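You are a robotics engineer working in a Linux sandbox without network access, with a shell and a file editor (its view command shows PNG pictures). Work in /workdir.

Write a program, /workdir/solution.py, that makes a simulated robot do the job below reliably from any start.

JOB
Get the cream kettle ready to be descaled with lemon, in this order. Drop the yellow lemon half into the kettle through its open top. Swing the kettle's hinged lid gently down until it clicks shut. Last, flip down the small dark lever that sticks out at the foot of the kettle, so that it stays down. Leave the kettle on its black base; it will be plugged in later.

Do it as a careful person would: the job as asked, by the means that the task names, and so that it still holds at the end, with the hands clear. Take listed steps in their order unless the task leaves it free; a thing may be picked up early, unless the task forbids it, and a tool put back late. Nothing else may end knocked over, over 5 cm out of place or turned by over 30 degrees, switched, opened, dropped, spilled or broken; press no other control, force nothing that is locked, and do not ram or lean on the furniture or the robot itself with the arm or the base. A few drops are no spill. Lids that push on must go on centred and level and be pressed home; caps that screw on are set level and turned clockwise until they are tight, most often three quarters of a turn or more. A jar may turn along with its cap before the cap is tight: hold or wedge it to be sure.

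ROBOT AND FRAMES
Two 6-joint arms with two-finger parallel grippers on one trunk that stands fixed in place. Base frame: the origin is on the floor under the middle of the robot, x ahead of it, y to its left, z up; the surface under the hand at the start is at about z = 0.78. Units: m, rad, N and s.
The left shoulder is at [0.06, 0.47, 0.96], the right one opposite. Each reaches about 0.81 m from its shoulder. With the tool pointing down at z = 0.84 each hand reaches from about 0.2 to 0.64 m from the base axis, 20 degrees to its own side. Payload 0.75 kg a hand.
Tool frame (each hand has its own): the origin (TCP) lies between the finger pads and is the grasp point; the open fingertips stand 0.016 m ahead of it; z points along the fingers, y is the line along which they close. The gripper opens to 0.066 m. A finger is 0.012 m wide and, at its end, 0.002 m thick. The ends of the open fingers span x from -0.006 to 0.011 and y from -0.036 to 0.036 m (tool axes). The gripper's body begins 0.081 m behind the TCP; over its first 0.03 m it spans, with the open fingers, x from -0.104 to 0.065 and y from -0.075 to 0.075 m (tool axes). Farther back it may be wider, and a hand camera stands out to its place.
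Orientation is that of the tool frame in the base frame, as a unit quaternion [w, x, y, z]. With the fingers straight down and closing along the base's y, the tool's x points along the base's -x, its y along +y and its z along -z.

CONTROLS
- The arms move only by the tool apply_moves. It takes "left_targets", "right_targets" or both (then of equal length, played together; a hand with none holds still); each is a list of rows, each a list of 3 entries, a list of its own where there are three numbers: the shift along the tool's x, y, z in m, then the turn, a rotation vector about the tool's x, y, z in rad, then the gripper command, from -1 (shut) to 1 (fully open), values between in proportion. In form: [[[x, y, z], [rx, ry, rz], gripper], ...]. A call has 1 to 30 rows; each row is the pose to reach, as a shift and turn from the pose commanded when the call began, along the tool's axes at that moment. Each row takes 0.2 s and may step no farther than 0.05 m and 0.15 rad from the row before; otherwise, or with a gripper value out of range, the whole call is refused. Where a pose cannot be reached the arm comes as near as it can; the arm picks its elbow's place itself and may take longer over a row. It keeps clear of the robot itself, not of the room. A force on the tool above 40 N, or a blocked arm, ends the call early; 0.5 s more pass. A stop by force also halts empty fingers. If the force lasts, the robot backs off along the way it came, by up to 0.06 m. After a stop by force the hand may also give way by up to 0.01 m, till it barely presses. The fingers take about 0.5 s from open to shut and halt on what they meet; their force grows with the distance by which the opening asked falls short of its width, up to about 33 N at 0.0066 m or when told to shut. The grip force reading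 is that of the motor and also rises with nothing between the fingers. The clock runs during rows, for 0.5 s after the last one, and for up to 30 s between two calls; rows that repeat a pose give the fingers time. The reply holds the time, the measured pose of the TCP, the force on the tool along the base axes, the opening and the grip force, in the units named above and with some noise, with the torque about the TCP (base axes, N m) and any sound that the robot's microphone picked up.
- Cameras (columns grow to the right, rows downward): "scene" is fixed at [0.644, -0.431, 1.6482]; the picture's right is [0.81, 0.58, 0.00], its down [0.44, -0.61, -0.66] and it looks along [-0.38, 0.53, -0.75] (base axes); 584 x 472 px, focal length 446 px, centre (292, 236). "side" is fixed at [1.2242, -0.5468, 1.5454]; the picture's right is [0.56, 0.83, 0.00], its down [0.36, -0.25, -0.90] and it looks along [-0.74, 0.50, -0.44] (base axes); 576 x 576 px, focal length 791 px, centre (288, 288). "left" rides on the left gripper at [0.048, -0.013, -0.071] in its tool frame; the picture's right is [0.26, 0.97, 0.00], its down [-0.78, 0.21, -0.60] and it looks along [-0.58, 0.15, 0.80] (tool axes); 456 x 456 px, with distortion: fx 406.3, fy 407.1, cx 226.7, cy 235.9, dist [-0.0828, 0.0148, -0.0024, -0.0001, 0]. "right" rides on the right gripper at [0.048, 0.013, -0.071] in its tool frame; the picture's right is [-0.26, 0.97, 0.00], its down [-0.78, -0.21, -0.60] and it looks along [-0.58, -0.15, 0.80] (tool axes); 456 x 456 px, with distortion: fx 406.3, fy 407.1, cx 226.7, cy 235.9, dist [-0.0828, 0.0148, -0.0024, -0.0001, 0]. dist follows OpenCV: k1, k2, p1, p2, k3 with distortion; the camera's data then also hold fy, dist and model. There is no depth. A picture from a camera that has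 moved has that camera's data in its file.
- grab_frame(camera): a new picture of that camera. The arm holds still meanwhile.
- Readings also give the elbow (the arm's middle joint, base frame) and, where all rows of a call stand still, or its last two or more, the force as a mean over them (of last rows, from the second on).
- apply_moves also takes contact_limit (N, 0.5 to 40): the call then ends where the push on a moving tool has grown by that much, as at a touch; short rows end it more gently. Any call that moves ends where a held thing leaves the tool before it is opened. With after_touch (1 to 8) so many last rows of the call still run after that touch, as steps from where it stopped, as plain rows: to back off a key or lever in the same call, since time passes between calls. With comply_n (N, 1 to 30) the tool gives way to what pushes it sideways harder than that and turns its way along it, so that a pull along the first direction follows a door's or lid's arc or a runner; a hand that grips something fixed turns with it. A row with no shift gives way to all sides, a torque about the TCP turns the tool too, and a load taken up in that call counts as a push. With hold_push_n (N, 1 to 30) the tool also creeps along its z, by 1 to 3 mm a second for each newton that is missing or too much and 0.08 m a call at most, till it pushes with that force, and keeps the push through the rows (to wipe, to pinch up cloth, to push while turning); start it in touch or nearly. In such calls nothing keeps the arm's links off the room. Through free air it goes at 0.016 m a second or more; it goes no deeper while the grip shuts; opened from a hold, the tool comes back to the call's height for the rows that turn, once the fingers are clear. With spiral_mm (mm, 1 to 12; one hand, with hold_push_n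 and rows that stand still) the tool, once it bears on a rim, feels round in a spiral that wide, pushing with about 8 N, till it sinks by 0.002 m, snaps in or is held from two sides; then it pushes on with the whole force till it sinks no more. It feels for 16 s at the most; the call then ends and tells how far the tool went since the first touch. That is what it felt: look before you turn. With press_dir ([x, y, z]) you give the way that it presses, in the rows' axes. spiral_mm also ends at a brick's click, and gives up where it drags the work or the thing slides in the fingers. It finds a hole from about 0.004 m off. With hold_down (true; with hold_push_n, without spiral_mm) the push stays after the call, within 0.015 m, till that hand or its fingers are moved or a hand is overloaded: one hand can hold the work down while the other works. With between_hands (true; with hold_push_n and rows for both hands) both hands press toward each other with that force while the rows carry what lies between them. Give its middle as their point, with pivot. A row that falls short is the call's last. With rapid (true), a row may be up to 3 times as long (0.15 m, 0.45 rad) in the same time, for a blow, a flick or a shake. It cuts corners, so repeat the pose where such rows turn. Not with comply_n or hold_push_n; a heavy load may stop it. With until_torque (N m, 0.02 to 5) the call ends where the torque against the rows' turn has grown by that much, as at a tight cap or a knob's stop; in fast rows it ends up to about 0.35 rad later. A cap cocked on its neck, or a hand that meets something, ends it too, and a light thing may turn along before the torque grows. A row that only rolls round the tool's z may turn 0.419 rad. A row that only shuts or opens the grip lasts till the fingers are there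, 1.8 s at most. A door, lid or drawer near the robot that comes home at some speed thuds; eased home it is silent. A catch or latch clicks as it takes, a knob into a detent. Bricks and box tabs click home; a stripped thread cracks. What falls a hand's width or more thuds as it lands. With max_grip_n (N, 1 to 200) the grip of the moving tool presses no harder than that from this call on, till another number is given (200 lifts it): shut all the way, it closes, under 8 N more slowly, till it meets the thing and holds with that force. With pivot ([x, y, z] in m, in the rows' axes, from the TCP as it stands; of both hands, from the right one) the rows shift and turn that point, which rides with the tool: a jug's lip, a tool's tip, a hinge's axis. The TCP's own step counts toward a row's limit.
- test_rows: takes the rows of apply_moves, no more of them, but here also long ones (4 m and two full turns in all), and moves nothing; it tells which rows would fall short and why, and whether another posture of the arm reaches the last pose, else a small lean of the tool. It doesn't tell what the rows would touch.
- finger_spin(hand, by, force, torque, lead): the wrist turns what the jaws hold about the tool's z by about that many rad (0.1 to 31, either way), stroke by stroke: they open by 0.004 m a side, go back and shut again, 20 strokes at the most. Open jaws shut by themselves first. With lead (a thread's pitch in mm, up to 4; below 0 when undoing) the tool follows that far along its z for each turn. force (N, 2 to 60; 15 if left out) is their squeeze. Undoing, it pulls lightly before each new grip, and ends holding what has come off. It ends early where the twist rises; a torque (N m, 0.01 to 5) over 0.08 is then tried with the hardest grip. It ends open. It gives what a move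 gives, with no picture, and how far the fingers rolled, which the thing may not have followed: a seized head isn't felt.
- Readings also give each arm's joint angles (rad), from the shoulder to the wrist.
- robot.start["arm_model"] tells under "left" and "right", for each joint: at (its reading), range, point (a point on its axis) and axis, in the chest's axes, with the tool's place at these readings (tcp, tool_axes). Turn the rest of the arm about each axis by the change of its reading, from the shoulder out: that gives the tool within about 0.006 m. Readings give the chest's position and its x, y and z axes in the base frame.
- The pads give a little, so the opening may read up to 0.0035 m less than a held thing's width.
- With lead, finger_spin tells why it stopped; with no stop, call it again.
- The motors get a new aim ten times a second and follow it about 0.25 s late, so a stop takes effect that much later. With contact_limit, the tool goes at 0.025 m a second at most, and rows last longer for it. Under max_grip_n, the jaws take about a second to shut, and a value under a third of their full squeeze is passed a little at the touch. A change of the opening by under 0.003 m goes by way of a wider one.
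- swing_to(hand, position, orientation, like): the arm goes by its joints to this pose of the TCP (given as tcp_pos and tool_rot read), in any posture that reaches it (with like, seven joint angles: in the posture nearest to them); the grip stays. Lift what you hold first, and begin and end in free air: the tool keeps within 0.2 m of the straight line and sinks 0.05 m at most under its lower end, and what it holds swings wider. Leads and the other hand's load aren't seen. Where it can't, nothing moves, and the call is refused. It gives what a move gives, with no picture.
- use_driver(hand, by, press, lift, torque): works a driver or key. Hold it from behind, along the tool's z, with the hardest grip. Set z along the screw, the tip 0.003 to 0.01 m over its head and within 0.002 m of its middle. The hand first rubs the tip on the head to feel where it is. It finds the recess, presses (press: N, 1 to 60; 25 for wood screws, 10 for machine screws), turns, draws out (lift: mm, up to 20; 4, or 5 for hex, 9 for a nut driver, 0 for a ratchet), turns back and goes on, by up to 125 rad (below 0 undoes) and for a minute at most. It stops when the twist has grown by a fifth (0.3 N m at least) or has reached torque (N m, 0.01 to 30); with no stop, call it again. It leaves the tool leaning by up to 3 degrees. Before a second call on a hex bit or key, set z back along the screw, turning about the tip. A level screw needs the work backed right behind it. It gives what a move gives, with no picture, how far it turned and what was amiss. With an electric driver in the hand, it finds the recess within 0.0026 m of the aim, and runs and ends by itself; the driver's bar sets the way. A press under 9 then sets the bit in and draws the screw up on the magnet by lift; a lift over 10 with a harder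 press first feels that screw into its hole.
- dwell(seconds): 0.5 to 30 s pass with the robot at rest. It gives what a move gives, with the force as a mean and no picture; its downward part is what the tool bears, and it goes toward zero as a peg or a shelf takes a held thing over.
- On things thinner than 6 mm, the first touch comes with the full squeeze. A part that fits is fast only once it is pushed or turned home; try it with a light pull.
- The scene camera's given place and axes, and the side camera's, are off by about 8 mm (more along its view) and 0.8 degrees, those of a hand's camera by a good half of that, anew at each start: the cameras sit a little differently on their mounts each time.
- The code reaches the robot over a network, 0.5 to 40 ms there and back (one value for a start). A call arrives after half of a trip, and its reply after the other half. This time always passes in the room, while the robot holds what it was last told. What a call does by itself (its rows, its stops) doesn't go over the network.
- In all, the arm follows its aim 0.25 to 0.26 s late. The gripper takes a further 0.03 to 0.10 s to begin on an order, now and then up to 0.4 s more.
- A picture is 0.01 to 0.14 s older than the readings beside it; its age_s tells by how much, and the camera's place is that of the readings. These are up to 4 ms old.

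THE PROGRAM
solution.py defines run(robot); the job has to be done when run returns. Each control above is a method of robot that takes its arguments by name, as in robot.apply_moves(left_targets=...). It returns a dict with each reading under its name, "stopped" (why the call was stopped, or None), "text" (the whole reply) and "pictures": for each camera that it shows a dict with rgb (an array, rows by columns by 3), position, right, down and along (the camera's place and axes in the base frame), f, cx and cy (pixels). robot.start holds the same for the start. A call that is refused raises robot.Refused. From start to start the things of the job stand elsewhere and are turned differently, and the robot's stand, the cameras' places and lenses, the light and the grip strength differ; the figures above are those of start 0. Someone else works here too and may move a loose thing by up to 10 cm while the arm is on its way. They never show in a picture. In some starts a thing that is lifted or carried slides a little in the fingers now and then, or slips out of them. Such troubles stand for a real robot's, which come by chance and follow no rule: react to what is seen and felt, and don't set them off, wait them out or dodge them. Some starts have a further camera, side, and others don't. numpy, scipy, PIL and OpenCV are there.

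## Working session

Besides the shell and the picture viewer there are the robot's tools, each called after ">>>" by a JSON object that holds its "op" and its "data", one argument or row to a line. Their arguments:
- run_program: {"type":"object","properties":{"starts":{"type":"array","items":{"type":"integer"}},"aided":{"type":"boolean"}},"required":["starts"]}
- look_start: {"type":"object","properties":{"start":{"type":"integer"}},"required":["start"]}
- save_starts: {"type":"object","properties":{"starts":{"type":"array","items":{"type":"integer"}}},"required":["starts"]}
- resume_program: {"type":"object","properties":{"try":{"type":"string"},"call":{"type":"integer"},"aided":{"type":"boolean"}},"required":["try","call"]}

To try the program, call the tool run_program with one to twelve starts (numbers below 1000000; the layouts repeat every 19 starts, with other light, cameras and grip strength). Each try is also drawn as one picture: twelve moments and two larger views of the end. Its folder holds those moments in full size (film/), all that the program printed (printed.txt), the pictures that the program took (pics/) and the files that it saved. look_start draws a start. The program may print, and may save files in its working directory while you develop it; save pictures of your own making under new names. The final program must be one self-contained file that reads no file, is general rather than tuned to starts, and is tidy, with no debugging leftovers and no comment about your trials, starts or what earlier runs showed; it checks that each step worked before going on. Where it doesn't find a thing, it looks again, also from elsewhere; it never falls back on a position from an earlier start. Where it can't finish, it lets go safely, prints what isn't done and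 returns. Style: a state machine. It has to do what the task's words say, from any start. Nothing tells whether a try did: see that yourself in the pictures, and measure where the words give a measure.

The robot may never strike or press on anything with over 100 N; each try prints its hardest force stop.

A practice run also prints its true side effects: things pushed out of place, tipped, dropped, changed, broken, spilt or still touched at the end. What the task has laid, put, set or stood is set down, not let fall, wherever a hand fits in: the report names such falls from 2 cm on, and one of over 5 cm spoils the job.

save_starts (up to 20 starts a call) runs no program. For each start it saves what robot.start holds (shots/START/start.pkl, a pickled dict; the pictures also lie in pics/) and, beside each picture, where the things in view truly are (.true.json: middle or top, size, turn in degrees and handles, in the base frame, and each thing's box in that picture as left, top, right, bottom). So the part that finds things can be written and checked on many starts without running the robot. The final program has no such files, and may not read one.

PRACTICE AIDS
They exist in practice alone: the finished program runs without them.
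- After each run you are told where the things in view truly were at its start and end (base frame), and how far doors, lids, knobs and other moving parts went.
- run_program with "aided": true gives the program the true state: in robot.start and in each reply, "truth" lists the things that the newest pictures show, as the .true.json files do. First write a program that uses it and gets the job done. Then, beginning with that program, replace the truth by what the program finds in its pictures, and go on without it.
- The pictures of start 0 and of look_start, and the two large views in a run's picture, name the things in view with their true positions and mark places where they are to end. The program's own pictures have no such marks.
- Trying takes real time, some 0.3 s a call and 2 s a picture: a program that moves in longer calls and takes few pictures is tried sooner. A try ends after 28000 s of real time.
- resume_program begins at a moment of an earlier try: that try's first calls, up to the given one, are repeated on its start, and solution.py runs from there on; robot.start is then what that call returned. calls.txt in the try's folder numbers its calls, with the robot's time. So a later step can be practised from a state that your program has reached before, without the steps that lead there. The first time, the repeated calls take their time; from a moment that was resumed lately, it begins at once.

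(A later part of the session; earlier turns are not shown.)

View /workdir/runs/028_start111/film.png

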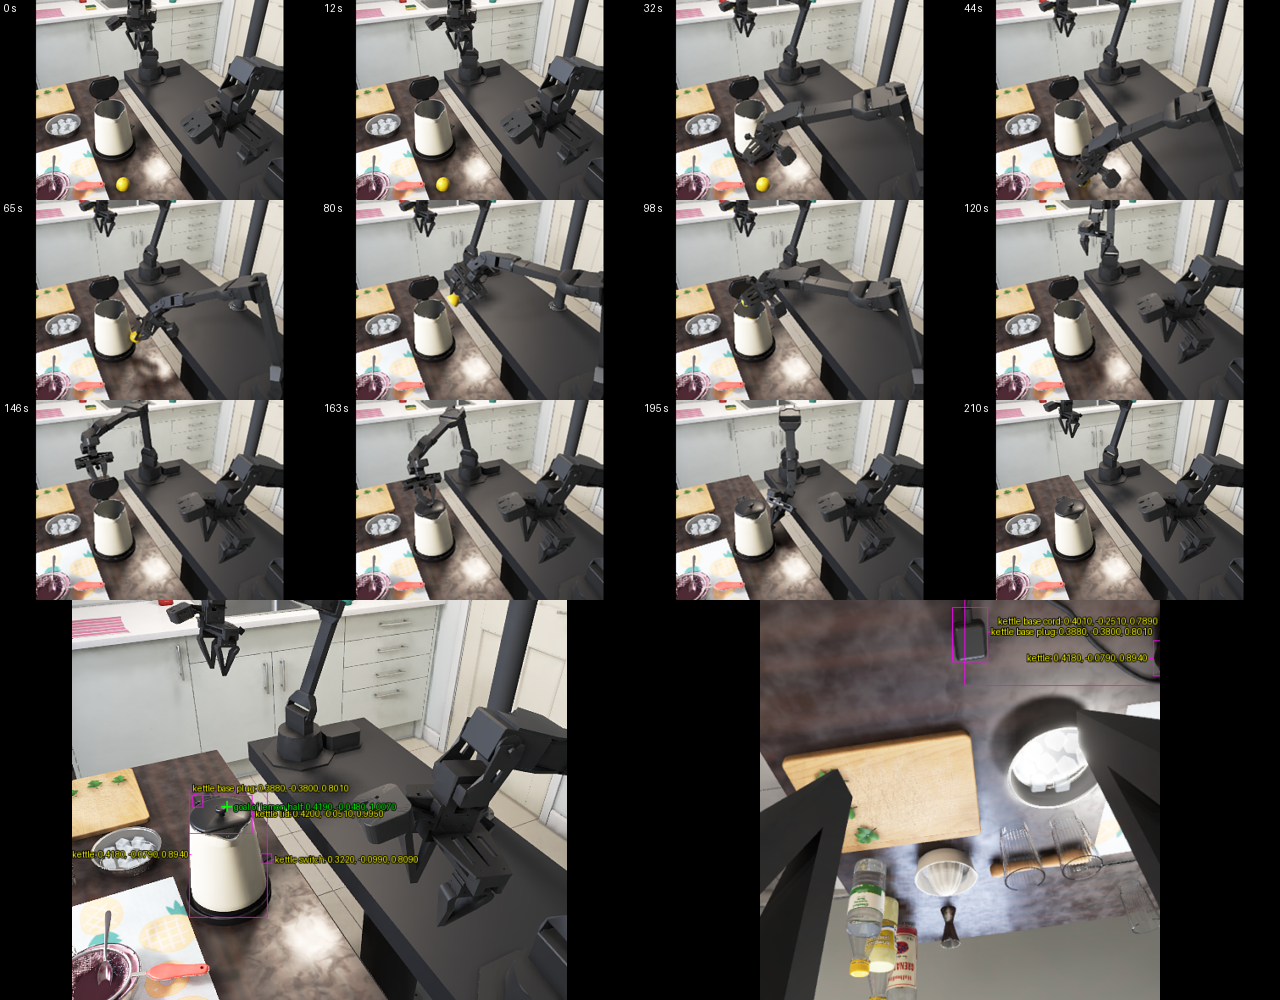

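```bash
cd /workdir; for d in runs/*/; do [ -f $d/log.txt ] && grep -q "held thing left" $d/log.txt && { echo "--- $d"; grep -B6 "held thing left" $d/log.txt | grep -v "half=" | sed 's/ lead=.*ang/ ang/; s/(left hand).*//' | cut -c1-175; }; done | tail -75; echo; echo "width at grasp -> at drop, all logged runs"; python - <<'EOF'
import glob,re
out=[]
for d in sorted(glob.glob('/workdir/runs/0[12]*/log.txt')):
    t=open(d).read()
    if '== drop_lemon' not in t: continue
    seg=t[:t.index('== drop_lemon')]; seg=seg[seg.rindex('== grasp_lemon'):]
    w=[float(x) for x in re.findall(r'w=(\S+)',seg) if float(x)<0.06]
    if w: out.append(f"{d.split('/')[-2][9:]}:{w[0]*1000:.1f}>{w[-1]*1000:.1f}")
print(' '.join(out[-70:]))
EOF
```

```text
--- runs/012_start204/
 58 t=95.3 r n=3 p=[ 0.4673 -0.1311  1.0824] miss=[-0.2 -0.5  3.1] ang=[89. 55.  0.] w=0.0236 gf=4.5 F=[-16.6, -5.0, -2.3] 
== swing_lid
 59 t=96.5 r n=3 p=[ 0.4676 -0.127   1.0829] miss=[ 0.2 -4.  -0.3] ang=[89. 55.  0.] w=0.0235 gf=4.2 F=[-16.3, -10.5, -1.1] 
 60 t=97.6 r n=3 p=[ 0.4675 -0.1172  1.0832] miss=[ 0.1 -2.4 -0. ] ang=[89. 55.  0.] w=0.0235 gf=4.4 F=[-16.6, -10.5, -1.9] 
 61 t=98.8 r n=3 p=[ 0.4675 -0.108   1.0825] miss=[-0.  -1.3  0.1] ang=[89. 55.  0.] w=0.0236 gf=4.5 F=[-17.5, -10.9, -3.1] 
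 62 t=99.9 r n=3 p=[ 0.4677 -0.0998  1.0807] miss=[ 0.1 -1.   0. ] ang=[89. 55.  0.] w=0.0234 gf=4.6 F=[-18.1, -11.6, -1.6] 
 63 t=101.6 r n=3 p=[ 0.466  -0.0899  1.0801] miss=[-1.7  1.1  2. ] ang=[89. 55.  0.] w=0.0121 gf=0.0 F=[0.8, 0.1, 0.1] stopped in row 3 (right hand): the held thing left the 
--- runs/012_start207/
 22 t=38.3 l n=4 p=[0.3386 0.2393 0.8118] miss=[0.3 0.4 0.6] ang=[ -60.   20. -180.] w=0.066 gf=0.0 F=[1.8, -2.5, 7.1] 
 23 t=39.6 l n=4 p=[0.339  0.2391 0.8011] miss=[0.7 0.2 0.9] ang=[ -60.   20. -180.] w=0.066 gf=0.1 F=[1.5, -1.7, 6.7] 
 24 t=40.6 l n=2 p=[0.337  0.2406 0.8   ] miss=[-1.3  1.7 -0.2] ang=[ -60.   20. -180.] w=0.066 gf=0.1 F=[-4.5, 2.3, -3.6] 
 25 t=42.3 l n=3 p=[0.3363 0.2414 0.8   ] miss=[-2.   2.5 -0.2] ang=[ -60.   20. -180.] w=0.0463 gf=12.1 F=[-5.2, 3.3, -0.8] 
 26 t=43.6 l n=4 p=[0.335  0.2443 0.8394] miss=[ -3.3   5.4 -10.8] ang=[ -60.   20. -180.] w=0.0463 gf=11.9 F=[1.0, -0.1, -11.2] 
== carry_lemon
 27 t=45.7 l n=17 p=[0.3448 0.1796 0.9268] miss=[ -15.5   98.8 -143.7] ang=[ -68.   42. -180.] w=0.0122 gf=0.1 F=[2.1, -0.8, 6.6] stopped in row 8 
--- runs/014_start216/
 69 t=112.2 r n=3 p=[ 0.5195 -0.1067  1.0821] miss=[-0.5 -1.6  0.3] ang=[83. 55.  0.] w=0.0229 gf=7.9 F=[-17.0, -10.0, -3.9] 
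 70 t=113.3 r n=3 p=[ 0.5199 -0.0968  1.0802] miss=[-0.2  0.4  0.1] ang=[83. 55.  0.] w=0.0229 gf=8.2 F=[-19.0, -10.2, -5.2] 
 71 t=114.5 r n=3 p=[ 0.5199 -0.0898  1.0779] miss=[-0.3 -0.4  0.4] ang=[83. 55.  0.] w=0.0229 gf=7.6 F=[-19.5, -12.0, -1.8] 
 72 t=115.6 r n=3 p=[ 0.52   -0.0829  1.075 ] miss=[-0.3 -0.9  0.8] ang=[83. 55.  0.] w=0.023 gf=8.4 F=[-18.4, -10.7, -2.5] 
 73 t=116.7 r n=3 p=[ 0.5201 -0.0754  1.0708] miss=[-0.3 -0.5  0.7] ang=[83. 55.  0.] w=0.023 gf=7.6 F=[-17.6, -11.8, -0.9] 
 74 t=117.9 r n=3 p=[ 0.5204 -0.0686  1.0663] miss=[-0.  -0.3  1. ] ang=[83. 55.  0.] w=0.023 gf=8.7 F=[-8.6, -6.0, 0.2] 
 75 t=119.1 r n=3 p=[ 0.5192 -0.0625  1.065 ] miss=[-1.3 -0.2  5.1] ang=[83. 55.  0.] w=0.0136 gf=0.0 F=[-8.7, -4.0, -4.3] stopped in row 3 (right hand): the held thing left t
--- runs/014_start220/
 56 t=90.5 r n=3 p=[ 0.4768 -0.1306  1.0832] miss=[-1.   0.4 -0.3] ang=[89. 55.  0.] w=0.0461 gf=0.0 F=[-2.3, -2.3, 2.6] 
 57 t=91.7 r n=3 p=[ 0.4767 -0.125   1.078 ] miss=[-1.2 -0.2 -1.2] ang=[89. 55.  0.] w=0.0461 gf=0.1 F=[-7.8, -4.6, -0.4] 
 58 t=92.6 r n=2 p=[ 0.4761 -0.1245  1.081 ] miss=[-1.8  0.3  1.8] ang=[89. 55.  0.] w=0.0461 gf=0.0 F=[-14.3, -4.1, -6.1] 
 59 t=95.3 r n=3 p=[ 0.4785 -0.1266  1.0818] miss=[ 0.6 -1.8  2.6] ang=[89. 55.  0.] w=0.0224 gf=9.3 F=[0.6, 0.5, 0.7] 
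== swing_lid
 60 t=96.5 r n=3 p=[ 0.4785 -0.1231  1.0828] miss=[-0.1 -4.6  0.2] ang=[89. 55.  0.] w=0.0221 gf=8.0 F=[-15.6, -8.5, -7.6] 
 61 t=97.6 r n=3 p=[ 0.4766 -0.1113  1.0855] miss=[-2.1 -1.   2.9] ang=[89. 55.  0.] w=0.011 gf=0.0 F=[-4.3, -0.9, -2.1] stopped in row 3 (right hand): the held thing left the
--- runs/017_start225/
 27 t=50.3 l n=3 p=[0.4226 0.1008 0.8269] miss=[ 1.8 -0.3  0.7] ang=[ -64.   20. -180.] w=0.0657 gf=0.1 F=[-0.1, 1.0, 5.2] 
 28 t=51.5 l n=3 p=[0.422  0.1008 0.8191] miss=[ 2.  -0.5  1.7] ang=[ -64.   20. -180.] w=0.0657 gf=0.0 F=[2.4, -1.8, 5.7] 
 29 t=52.8 l n=4 p=[0.4195 0.0989 0.8075] miss=[-0.5 -2.4  1.1] ang=[ -64.   20. -180.] w=0.0657 gf=0.0 F=[3.0, -2.0, 5.0] 
 30 t=54.1 l n=4 p=[0.4187 0.0991 0.7953] miss=[-1.3 -2.2 -0.1] ang=[ -64.   20. -180.] w=0.0657 gf=0.1 F=[2.4, -0.9, 5.4] 
 31 t=55.0 l n=2 p=[0.4166 0.1015 0.7943] miss=[-3.4  0.2 -1.1] ang=[ -64.   20. -180.] w=0.0657 gf=0.1 F=[-7.6, 7.2, -1.0] 
 32 t=57.1 l n=3 p=[0.4172 0.102  0.7948] miss=[-2.8  0.7 -0.6] ang=[ -64.   20. -180.] w=0.0454 gf=11.7 F=[-1.6, 3.5, -0.2] 
 33 t=59.5 l n=4 p=[0.4154 0.1015 0.8318] miss=[ -4.6   0.2 -13.6] ang=[ -64.   20. -180.] w=0.0192 gf=0.0 F=[1.7, -1.4, 0.3] stopped in row 4 
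--- runs/022_start316/
 31 t=55.9 l n=4 p=[0.3692 0.1251 0.8105] miss=[ 1.1 -0.5  1. ] ang=[ -68.   20. -180.] w=0.066 gf=0.0 F=[1.0, -2.7, 7.2] 
 32 t=57.3 l n=4 p=[0.3694 0.1247 0.7994] miss=[ 1.3 -0.9  0.9] ang=[ -68.   20. -180.] w=0.066 gf=0.1 F=[2.4, -2.2, 4.8] 
 33 t=58.2 l n=2 p=[0.3674 0.1271 0.7984] miss=[-0.7  1.5 -0.1] ang=[ -68.   20. -180.] w=0.066 gf=0.1 F=[-1.9, 2.9, -1.5] 
 34 t=60.1 l n=3 p=[0.3669 0.1273 0.7984] miss=[-1.2  1.7 -0.1] ang=[ -68.   20. -180.] w=0.0463 gf=12.5 F=[-2.2, 3.8, -0.9] 
 35 t=62.0 l n=4 p=[0.3645 0.1295 0.8345] miss=[ -3.6   3.9 -14. ] ang=[ -68.   20. -180.] w=0.0458 gf=12.2 F=[-1.5, 1.6, -9.0] 
== carry_lemon
 36 t=65.2 l n=14 p=[0.3977 0.1322 1.0447] miss=[ -3.4  -1.3 -25.8] ang=[ -60.   42. -180.] w=0.0287 gf=0.1 F=[2.0, -0.8, 5.2] stopped in row 14 
--- runs/028_start113/
 46 t=73.9 l n=4 p=[0.382  0.0615 0.8149] miss=[ 0.5 -0.2  1.3] ang=[ -71.   32. -180.] w=0.066 gf=0.2 F=[-8.1, 7.4, 5.0] 
 47 t=75.2 l n=4 p=[0.3831 0.0601 0.8048] miss=[ 1.6 -1.6  2.2] ang=[ -71.   32. -180.] w=0.066 gf=0.1 F=[-2.2, 5.0, 5.6] 
 48 t=76.1 l n=2 p=[0.3835 0.0624 0.8035] miss=[2.  0.7 0.9] ang=[ -71.   32. -180.] w=0.066 gf=0.0 F=[4.5, -6.2, 1.6] 
 49 t=78.4 l n=3 p=[0.3832 0.063  0.8028] miss=[1.7 1.3 0.2] ang=[ -71.   32. -180.] w=0.0459 gf=12.4 F=[4.8, -4.5, 1.2] 
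 50 t=79.8 l n=4 p=[0.3784 0.0679 0.8294] miss=[ -3.1   6.2 -23.2] ang=[ -71.   32. -180.] w=0.0459 gf=12.1 F=[-1.9, 0.4, -10.7] 
== carry_lemon
 51 t=81.8 l n=14 p=[0.3758 0.0723 0.93  ] miss=[   9.4   -9.5 -140.5] ang=[ -67.   42. -180.] w=0.0157 gf=0.1 F=[-1.0, 1.8, 4.8] stopped in row 8 
--- runs/028_start114/
 21 t=36.6 l n=3 p=[0.4884 0.1542 0.8196] miss=[0.4 0.5 0.4] ang=[ -57.   20. -180.] w=0.0662 gf=0.0 F=[4.5, -2.6, 5.1] 
 22 t=37.9 l n=4 p=[0.4882 0.1547 0.8081] miss=[ 0.2  1.  -0.1] ang=[ -57.   20. -180.] w=0.0662 gf=0.1 F=[1.5, -1.0, 5.2] 
 23 t=39.3 l n=4 p=[0.4887 0.1541 0.7982] miss=[0.7 0.4 1. ] ang=[ -57.   20. -180.] w=0.0662 gf=0.1 F=[2.0, -0.1, 4.8] 
 24 t=40.2 l n=2 p=[0.4885 0.1541 0.798 ] miss=[0.5 0.4 0.8] ang=[ -57.   20. -180.] w=0.0662 gf=0.1 F=[-0.1, 0.7, 1.3] 
 25 t=42.1 l n=3 p=[0.487  0.155  0.7974] miss=[-1.   1.3  0.2] ang=[ -57.   20. -180.] w=0.0455 gf=13.5 F=[-10.0, 6.5, 1.6] 
 26 t=43.5 l n=4 p=[0.4819 0.1582 0.8244] miss=[ -6.1   4.5 -22.8] ang=[ -57.   20. -180.] w=0.0455 gf=13.1 F=[-2.9, 1.5, -8.9] 
 27 t=47.3 l n=16 p=[0.4187 0.0445 1.0351] miss=[  5.9   9.1 -31.4] ang=[ -66.   58. -180.] w=0.0249 gf=0.0 F=[-2.0, 0.7, 1.8] stopped in row 16 

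width at grasp -> at drop, all logged runs
213:46.2>46.2 214:45.3>45.3 215:47.0>47.0 216:46.3>46.3 217:45.6>45.6 218:46.0>45.3 219:46.1>45.4 220:47.1>44.7 221:46.8>46.6 200:45.9>45.9 204:47.4>46.9 211:45.8>45.8 216:45.5>45.5 217:45.4>45.4 220:47.0>47.0 200:46.1>46.1 204:47.5>47.5 212:45.4>45.4 216:45.3>45.3 217:45.0>45.0 220:47.0>47.0 222:45.3>45.3 223:46.8>46.0 224:45.8>45.8 225:32.7>27.2 226:45.9>45.9 227:47.5>47.5 228:45.7>45.7 229:46.3>46.3 230:45.9>44.6 231:46.6>46.6 232:45.9>45.8 233:44.5>44.5 100:45.2>44.3 101:47.0>47.0 102:45.5>45.5 103:44.9>43.7 104:45.9>45.6 105:46.6>46.6 106:46.6>46.6 107:46.7>45.2 108:46.0>46.0 110:46.8>46.8 111:45.5>44.4 200:46.3>46.3 204:47.5>47.5 216:45.2>45.2 220:46.7>46.7 105:46.7>44.8 110:45.7>45.7 207:46.5>45.2 225:45.5>45.2 316:46.0>46.2 411:46.8>46.8 107:46.4>45.9 200:46.3>46.3 316:44.9>41.7 411:46.8>46.8 200:46.0>46.0 216:44.9>44.9 220:47.1>47.1 316:46.8>46.8 409:46.6>46.6 411:47.0>47.0 110:47.5>47.5 111:45.7>42.5 112:44.3>44.1 113:47.1>47.1 114:46.5>45.4 115:46.2>45.3
```

```bash
cd /workdir && cat dev/build.sh && dev/build.sh final && wc -l solution.py && python -c "import ast;ast.parse(open('solution.py').read())" && grep -n -i -E "fault|logger|truth|open\(|imwrite|pickle|start [0-9]|trial" solution.py; ls runs | tail -5
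```

```text
#!/bin/sh
cd /workdir
if [ "$1" = final ]; then cat src/10_vision.py src/20_motion.py src/30_job.py > solution.py
else cat src/10_vision.py src/20_motion.py src/30_job.py dev/wrap.py $1 > solution.py; fi
python -m py_compile solution.py && wc -l solution.py
1283 solution.py
1283 solution.py
383:        random = np.random.default_rng(0)
028_start111
028_start112
028_start113
028_start114
028_start115
```

```bash
cd /workdir && cat src/30_job.py
```

```text
# ----------------------------------------------------------------------- job

class State(Enum):
    FIND_KETTLE = auto()
    FIND_LEMON = auto()
    REACH_LEMON = auto()
    GRASP_LEMON = auto()
    CARRY_LEMON = auto()
    DROP_LEMON = auto()
    CHECK_LEMON = auto()
    CHECK_LID = auto()
    GRASP_KNOB = auto()
    SWING_LID = auto()
    CHECK_LEVER = auto()
    PRESS_LEVER = auto()
    RECOVER = auto()
    FINISH = auto()


Step = namedtuple("Step", "entry undone")

STEPS = (Step(State.FIND_LEMON, "the lemon is not in the kettle"),
         Step(State.CHECK_LID, "the lid is not shut"),
         Step(State.CHECK_LEVER, "the lever is not down"))
LEMON_STEP, LID_STEP, LEVER_STEP = range(len(STEPS))
MOST_VISITS = 10

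# Points in the tool frame, grip forces in N, and the openings that a held thing gives.
FINGERTIPS = np.array([0.0035, 0, 0.016])
LEMON_HOVER, LEMON_NEAR = np.array([-0.045, 0, 0.125]), np.array([-0.012, 0, 0.052])
KNOB_PINCH, KNOB_NEAR, KNOB_FAR = (np.array([0.003, 0, 0.007 + gap]) for gap in (0, 0.016, 0.04))
PRESS_POINT = np.array([0.0084, 0, 0.016])
LEMON_GRIP, LEMON_WIDTHS = 14, (0.02, 0.06)
KNOB_GRIP, KNOB_WIDTHS = 5, (0.015, 0.028)
KNOB_OPENING, KNOB_TOLERANCE = 0.046, 0.0028
TIP_HEIGHT = 0.004


class Job:
    """The state machine. Each state is a method that gives the next state."""

    def __init__(self, robot):
        self.robot = robot
        self.arms = [Arm(robot, "left"), Arm(robot, "right")]
        self.cameras = {name: View(picture).camera for name, picture in robot.start["pictures"].items()
                        if name not in ("left", "right")}
        self.kettle = self.lemon = self.picked_at = self.trouble = None
        self.empty_places, self.pinch_drift = [], np.zeros(3)
        self.dropped_in = False
        self.step = LEMON_STEP
        self.visits = Counter()

    def run(self):
        state = State.FIND_KETTLE
        while state is not State.FINISH and self.visits[state] < MOST_VISITS:
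            self.visits[state] += 1
            try:
                state = getattr(self, state.name.lower())()
            except (Setback, self.robot.Refused) as trouble:
                print(f"{state.name}: {trouble}")
                self.trouble, state = trouble, State.RECOVER
        self.finish()

    def next_step(self):
        self.step += 1
        for arm in self.arms:
            arm.clicks = 0
        return STEPS[self.step].entry if self.step < len(STEPS) else State.FINISH

    # Looking, and choosing an arm

    def fixed_views(self):
        return {name: (View(self.robot.grab_frame(camera=name)["pictures"][name]), camera)
                for name, camera in self.cameras.items()}

    def surveys(self):
        """Ever more views of the counter: as things are, with the arms aside, then from the hands."""
        yield self.fixed_views()
        for arm in self.arms:
            arm.park(self.kettle)
        yield self.fixed_views()
        for arm, place in itertools.product(self.arms, ((0.2, 35), (0.3, 60), (0.4, 45), (0.36, 15))):
            self.engage(arm).travel(arm.lookout(*place), self.kettle)
            yield {arm.side: arm.look()}

    def engage(self, arm):
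        """Make this the working arm, and park the other."""
        for other in self.arms:
            if other is not arm:
                other.park(self.kettle)
        self.arm = arm
        return arm

    def assign(self, routes_for, near, kettle, with_fingers=True):
        """The arm nearest to a point that can follow one of routes_for(arm), and that route."""
        for arm in sorted(self.arms, key=lambda arm: np.linalg.norm(arm.shoulder - near)):
            route = arm.choose(routes_for(arm), kettle, with_fingers=with_fingers)
            if route is not None:
                return self.engage(arm), route
        raise Setback("neither hand can get there")

    def overlooks(self, arm, rolled):
        """Stances in which the hand's camera shows the whole kettle, from a new angle after each setback."""
        foot = self.kettle.foot
        for swerve in np.roll((0, 8, -8), self.visits[State.RECOVER]):
            azimuth = arm.bearing_to(foot) + swerve
            if rolled:
                yield [shifted(stance(foot, azimuth, 62, -150 * arm.outward), 0.36, 0.18)]
            else:
                yield [shifted(stance(foot, azimuth, 15), 0.34, 0.23)]

    def overlook(self, rolled, without=()):
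        """Have the working arm measure its errors from a view of the whole kettle."""
        arm = self.arm
        if not arm.mount_known:
            arm.find_mount(self.kettle)
        route = arm.choose(self.overlooks(arm, rolled), self.kettle)
        if route is None:
            raise Setback(f"the {arm.side} hand can't get a view of the kettle")
        arm.travel(route[0], self.kettle)
        return arm.sight(self.kettle, 0.016, 2.8, without)

    def find_kettle(self):
        """Find the kettle, and bring the fixed cameras into line with each other on it."""
        angles = (self.kettle.lid, self.kettle.lever) if self.kettle else (LID_OPEN, 0.0)
        for views in self.surveys():
            fits = {name: search_kettle(*seen, *angles) for name, seen in views.items()}
            frames = {name: frame for name, (frame, quality) in fits.items() if quality > GOOD_FIT}
            if frames:
                best = frames[max(frames, key=lambda name: fits[name][1])]
                frames = {name: frame for name, frame in frames.items() if np.abs(frame - best).max() < 0.1}
                mean = np.mean(list(frames.values()), axis=0)
                self.kettle = Kettle(pose(turn("z", bearing(mean[:3, 0])), mean[:3, 3]), *angles)
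                for name in frames.keys() & self.cameras.keys():
                    self.cameras[name] = self.kettle.frame @ inverse(frames[name]) @ self.cameras[name]
                return STEPS[self.step].entry
        print("The kettle is nowhere in sight.")
        return State.FINISH

    # The lemon

    def lemons_outside(self, view, camera):
        """What may be the lemon, but for places that two close looks have shown to be empty."""
        found = [(self.kettle.beside(foot), blob) for foot, blob in find_lemons(view, camera)
                 if not self.kettle.in_line_with_mouth(view, camera, blob)]
        return [(foot, blob) for foot, blob in found
                if sum(np.linalg.norm(foot - place) < 0.02 for place in self.empty_places) < 2]

    def find_lemon(self):
        """Look for the lemon on the counter. If it is gone after a grasp, it may be in the kettle."""
        for views in self.surveys():
            found = [foot for seen in views.values() for foot, _ in self.lemons_outside(*seen)]
            if found:
                self.lemon = min(found, key=lambda foot: np.linalg.norm(foot - self.kettle.foot))
                return State.REACH_LEMON
        if self.dropped_in:
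            return self.next_step()
        if self.picked_at is not None and self.visits[State.CHECK_LEMON] < 2:
            return State.CHECK_LEMON
        print("The lemon is nowhere in sight.")
        return State.FINISH

    def at_lemon(self, angles, held_at):
        return stance(self.lemon + TIP_HEIGHT * UP, *angles, held_at)

    def grasps(self, arm):
        """Routes down to the lemon. With the hand rolled over, its camera looks straight down on it."""
        swerves = (-20, -35, -10, -45, -60, -75, 0, 10, 20, 35, 50, 65)
        for roll, tilt, swerve in itertools.product((-180, 180, 0), (20, 32, 45), swerves):
            angles = arm.bearing_to(self.lemon) + swerve * arm.outward, tilt, roll * arm.outward
            yield [self.at_lemon(angles, held_at) for held_at in (LEMON_HOVER, LEMON_NEAR, FINGERTIPS)]

    def spot_lemon(self):
        """Correct the lemon's place from the hand's view. Gives by how much, or None if it isn't seen."""
        view, camera = self.arm.look()
        found = self.lemons_outside(view, camera)
        if not found:
            self.empty_places.append(self.lemon)
            return None
        foot, blob = found[0]
        if blob.whole:
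            fitted = fit_lemon(view, camera, foot, blob)
            foot = self.kettle.beside(fitted) + np.clip(0.7 * (fitted[2] - COUNTER_Z), -0.006, 0.007) * UP
        before, self.lemon, self.dropped_in = self.lemon, foot, False
        return np.linalg.norm((self.lemon - before)[:2])

    def reach_lemon(self):
        """Bring a hand over the lemon, following it if it has been moved."""
        spout_side = self.kettle.foot + 0.2 * heading(self.kettle.facing)
        sighted = None
        for _ in range(4):
            arm, route = self.assign(self.grasps, spout_side, self.kettle)
            if arm is not sighted:
                self.overlook(rolled=route[0][5] != 0)
                sighted = arm
            arm.travel(route[0], self.kettle)
            change = self.spot_lemon()
            if change is None:
                break
            if change < 0.025:
                return State.GRASP_LEMON
        return State.FIND_LEMON

    def grasp_lemon(self):
        """Look once more from close by, then grasp the lemon and lift it."""
        arm = self.arm
        angles = arm.at[3:]
        arm.follow([self.at_lemon(angles, LEMON_NEAR)], STEADY)
        change = self.spot_lemon()
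        if change is None or change > 0.015:
            arm.withdraw(0.08, 0.02)
            return State.FIND_LEMON if change is None else State.REACH_LEMON
        self.picked_at = self.at_lemon(angles, FINGERTIPS)
        arm.creep_to(shifted(self.picked_at, up=0.022), 0.004)
        arm.creep_to(self.picked_at, 0.004)
        arm.relax()
        arm.grip(0, LEMON_GRIP)
        if not arm.holds(LEMON_WIDTHS):
            raise Setback("the fingers missed the lemon")
        arm.withdraw(0.05, 0.0)
        return State.CARRY_LEMON

    def drops(self):
        """Routes that bring the fingertips just over the kettle's open top, clear of its lid."""
        arm, kettle = self.arm, self.kettle
        point = kettle.mouth + 0.006 * heading(kettle.facing)
        rolls, swerves = self.picked_at[5] * np.array([1, 0.75, 0.5, 0]), (-12, -20, 0, 15, 45, 60)
        for roll, height, tilt, swerve in itertools.product(rolls, (0.03, 0.045), (42, 50, 58, 66, 74), swerves):
            azimuth = arm.bearing_to(point) + swerve * arm.outward
            over = stance(point + height * UP, azimuth, tilt, roll, FINGERTIPS)
            yield [shifted(over, 0.04, 0.13), shifted(over, 0.015, 0.03), over]

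    def carry_lemon(self):
        """Bring the lemon over the kettle's open top."""
        arm = self.arm
        route = arm.choose(self.drops(), self.kettle)
        if route is None:
            raise Setback("the hand can't get over the kettle")
        arm.travel(route[0], self.kettle, STEADY)
        arm.step_to(route[0], 0.4)
        arm.follow(route[1:], STEADY)
        arm.creep_to(route[-1], 0.005)
        return State.DROP_LEMON

    def drop_lemon(self):
        """Let the lemon go, noting whether it hung over the opening."""
        arm = self.arm
        if not arm.holds(LEMON_WIDTHS):
            raise Setback("the lemon has left the fingers")
        view, camera = arm.look()
        self.dropped_in = any(self.kettle.in_line_with_mouth(view, camera, blob) for blob in view.yellow_blobs())
        arm.grip(FULL_OPENING)
        return State.CHECK_LEMON

    def peeks(self, arm):
        """Stances in which the hand's camera looks down into the kettle."""
        for back, up, tilt in ((0.04, 0.12, 50), (0.055, 0.125, 58), (0.068, 0.13, 64)):
            azimuth = arm.bearing_to(self.kettle.foot) - 12 * arm.outward
            at = stance(self.kettle.mouth, azimuth, tilt, -175 * arm.outward, arm.mount[:3, 3])
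            yield [shifted(at, up, back)]

    def check_lemon(self):
        """Go on only if the lemon shows inside the kettle."""
        arm = self.arm
        route = arm.choose(self.peeks(arm), self.kettle)
        if route is not None:
            arm.travel(route[0], self.kettle, STEADY)
            if self.kettle.shows_lemon(*arm.sight(self.kettle, 0.008, 2, least=FAIR_FIT)):
                return self.next_step()
        return State.FIND_LEMON

    # The lid

    def at_knob(self, angle, angles, held_at=KNOB_PINCH):
        return stance(self.kettle.knob(angle), *angles, held_at)

    def swings(self, arm):
        """Routes along the knob's arc, with the fingers closing along the hinge, or nearly."""
        for swerve, tilt in ((0, 55), (6, 55), (6, 60), (12, 60), (18, 60), (-8, 55), (-16, 55)):
            angles = self.kettle.facing + swerve * arm.outward, tilt, 0
            yield [self.at_knob(angle, angles) for angle in np.linspace(self.kettle.lid, 0, 5)]

    def assign_lid(self):
        behind = self.kettle.foot - 0.2 * heading(self.kettle.facing)
        return self.assign(self.swings, behind, Kettle(self.kettle.frame, lid=0), with_fingers=False)

    def check_lid(self):
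        """Go on only if the lid has been swung down and is seen to be shut."""
        kettle = self.kettle
        arm, _ = self.assign_lid()
        if not self.visits[State.GRASP_KNOB]:
            self.overlook(rolled=False)
            return State.GRASP_KNOB
        seen = self.overlook(rolled=False, without=(LID, KNOB))
        angles = [*range(12), *range(12, 80, 2), LID_OPEN]
        kettle.lid, _ = kettle.likeliest(*seen, (LID, KNOB), [(angle, kettle.lever) for angle in angles])
        if kettle.lid > LID_OPEN - 5:
            kettle.lid = LID_OPEN
        if kettle.lid <= 4 and (arm.clicks or self.visits[State.SWING_LID] > 1):
            kettle.lid = 0.0
            return self.next_step()
        return State.GRASP_KNOB

    def grasp_knob(self):
        """Pinch the lid's knob lightly, so that it can turn between the fingertips."""
        kettle = self.kettle
        arm, route = self.assign_lid()
        angles = route[0][3:]
        arm.travel(shifted(route[0], 0.025, 0.15), kettle)
        arm.sight(kettle, 0.012, 2.8)
        arm.follow([self.at_knob(kettle.lid, angles, KNOB_FAR)], STEADY)
        arm.sight(kettle, 0.005, 0.7)
        arm.grip(KNOB_OPENING)
        arm.creep_to(self.at_knob(kettle.lid, angles, KNOB_NEAR), 0.003)
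        arm.sight(kettle, 0.003, 0.4)
        arm.creep_to(route[0] - np.r_[self.pinch_drift, 0, 0, 0])
        arm.relax()
        arm.grip(0, KNOB_GRIP)
        if not arm.holds(KNOB_WIDTHS):
            raise Setback("the fingers missed the knob")
        # Too shallow a pinch loses the knob, and too deep a one jams the fingertips on the lid.
        miss = (KNOB_PINCH - apply(inverse(arm.tool), kettle.knob(kettle.lid))) * [1, 0, 1]
        if np.linalg.norm(miss) > KNOB_TOLERANCE and self.visits[State.GRASP_KNOB] < 4:
            self.pinch_drift += 0.6 * arm.tool[:3, :3] @ miss
            self.let_go()
            return State.GRASP_KNOB
        return State.SWING_LID

    def swing_lid(self):
        """Lead the knob slowly along its arc till the lid clicks."""
        arm, kettle = self.arm, self.kettle
        pinch = apply(arm.tool, KNOB_PINCH)
        angle = min(range(int(LID_OPEN) + 1), key=lambda angle: np.linalg.norm(kettle.knob(angle) - pinch))
        arm.at = np.r_[arm.tool[:3, 3], arm.at[3:]]
        offset = arm.at[:3] - kettle.knob(angle)
        arm.clicks = 0
        while angle > -7 and arm.holds(KNOB_WIDTHS) and not (arm.clicks and angle < 10):
            angle -= 6 if angle > 12 else 2
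            arm.step_to(stance(kettle.knob(angle) + offset, *arm.at[3:]))
        kettle.lid = 0.0
        arm.relax()
        self.let_go()
        return State.CHECK_LID

    # The lever

    def presses(self, arm):
        """Routes from a stance that shows the lever to one with the fingertips on it."""
        inward = self.kettle.facing + LEVER_BEARING - 180
        for swerve, tilt in itertools.product((0, -15, 15, -30, 30), (45, 55)):
            press = stance(self.kettle.paddle(0), inward + swerve, tilt, 0, PRESS_POINT)
            yield [shifted(press, 0.06, 0.09), shifted(press, 0.03, 0.045), press]

    def check_lever(self):
        """Go on only if the lever has been pressed and is seen to stay down."""
        kettle = self.kettle
        arm, route = self.assign(self.presses, kettle.paddle(0), kettle, with_fingers=False)
        arm.travel(route[0], kettle)
        seen = arm.sight(kettle, 0.012, 2.8, without=(LEVER,))
        up_or_down = [(kettle.lid, angle) for angle in (*range(-1, 4), *range(10, 17))]
        is_down = kettle.likeliest(*seen, (LEVER,), up_or_down)[1] > LEVER_DOWN / 2
        kettle.lever = LEVER_DOWN if is_down else 0.0
        if is_down and (arm.clicks or self.visits[State.PRESS_LEVER] > 1):
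            return self.next_step()
        return State.PRESS_LEVER

    def press_lever(self):
        """Press the lever down with the shut fingertips, a little at a time, till it clicks."""
        kettle = self.kettle
        arm, (_, near, press) = self.assign(self.presses, kettle.paddle(0), kettle, with_fingers=False)
        arm.follow([near], STEADY)
        arm.sight(kettle, 0.005, 1)
        arm.grip(0, KNOB_GRIP)
        arm.clicks = 0
        arm.follow([shifted(press, 0.02, 0.005)], STEADY)
        arm.creep_to(shifted(press, up=0.008), 0.002)
        for depth in np.arange(0, 0.025, 0.003):
            if arm.clicks:
                break
            arm.step_to(shifted(press, up=-depth), share=np.array([0.5, 0.5, 0]))
        arm.withdraw(0.05, 0.01)
        arm.grip(FULL_OPENING)
        return State.CHECK_LEVER

    # Setbacks and the end

    def holds_lemon(self):
        return self.step == LEMON_STEP and self.arm.holds(LEMON_WIDTHS)

    def let_go(self):
        """Open the working hand and draw it away from what it was at."""
        arm = self.arm
        if self.step < LEVER_STEP:
            arm.grip(KNOB_OPENING if self.step == LID_STEP else FULL_OPENING)
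        if arm.at[2] < TRAVEL_Z - 0.03:
            arm.withdraw(0.05, 0.05 * np.sin(np.radians(arm.at[4])))
        arm.grip(FULL_OPENING)

    def recover(self):
        """Go on with what is still held, or else let go and look anew."""
        self.arm.pause()
        if self.holds_lemon():
            return State.CARRY_LEMON
        if self.step == LID_STEP and self.arm.holds(KNOB_WIDTHS):
            return State.SWING_LID
        self.let_go()
        if isinstance(self.trouble, KettleLost) or self.kettle is None:
            self.arm.forget_errors()
            return State.FIND_KETTLE
        return STEPS[self.step].entry

    def put_lemon_back(self):
        self.arm.travel(shifted(self.picked_at, up=0.06), self.kettle, STEADY)
        self.arm.creep_to(self.picked_at, 0.004)

    def finish(self):
        """Empty and park the hands, and tell what is left undone."""
        try:
            if self.holds_lemon():
                self.put_lemon_back()
            if self.arm.opening < FULL_OPENING:
                self.let_go()
            for arm in self.arms:
                arm.park(self.kettle)
        except (Setback, self.robot.Refused) as trouble:
            print(f"The hands are not parked: {trouble}")
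        for step in STEPS[self.step:]:
            print(f"Not done: {step.undone}.")


def run(robot):
    Job(robot).run()
```

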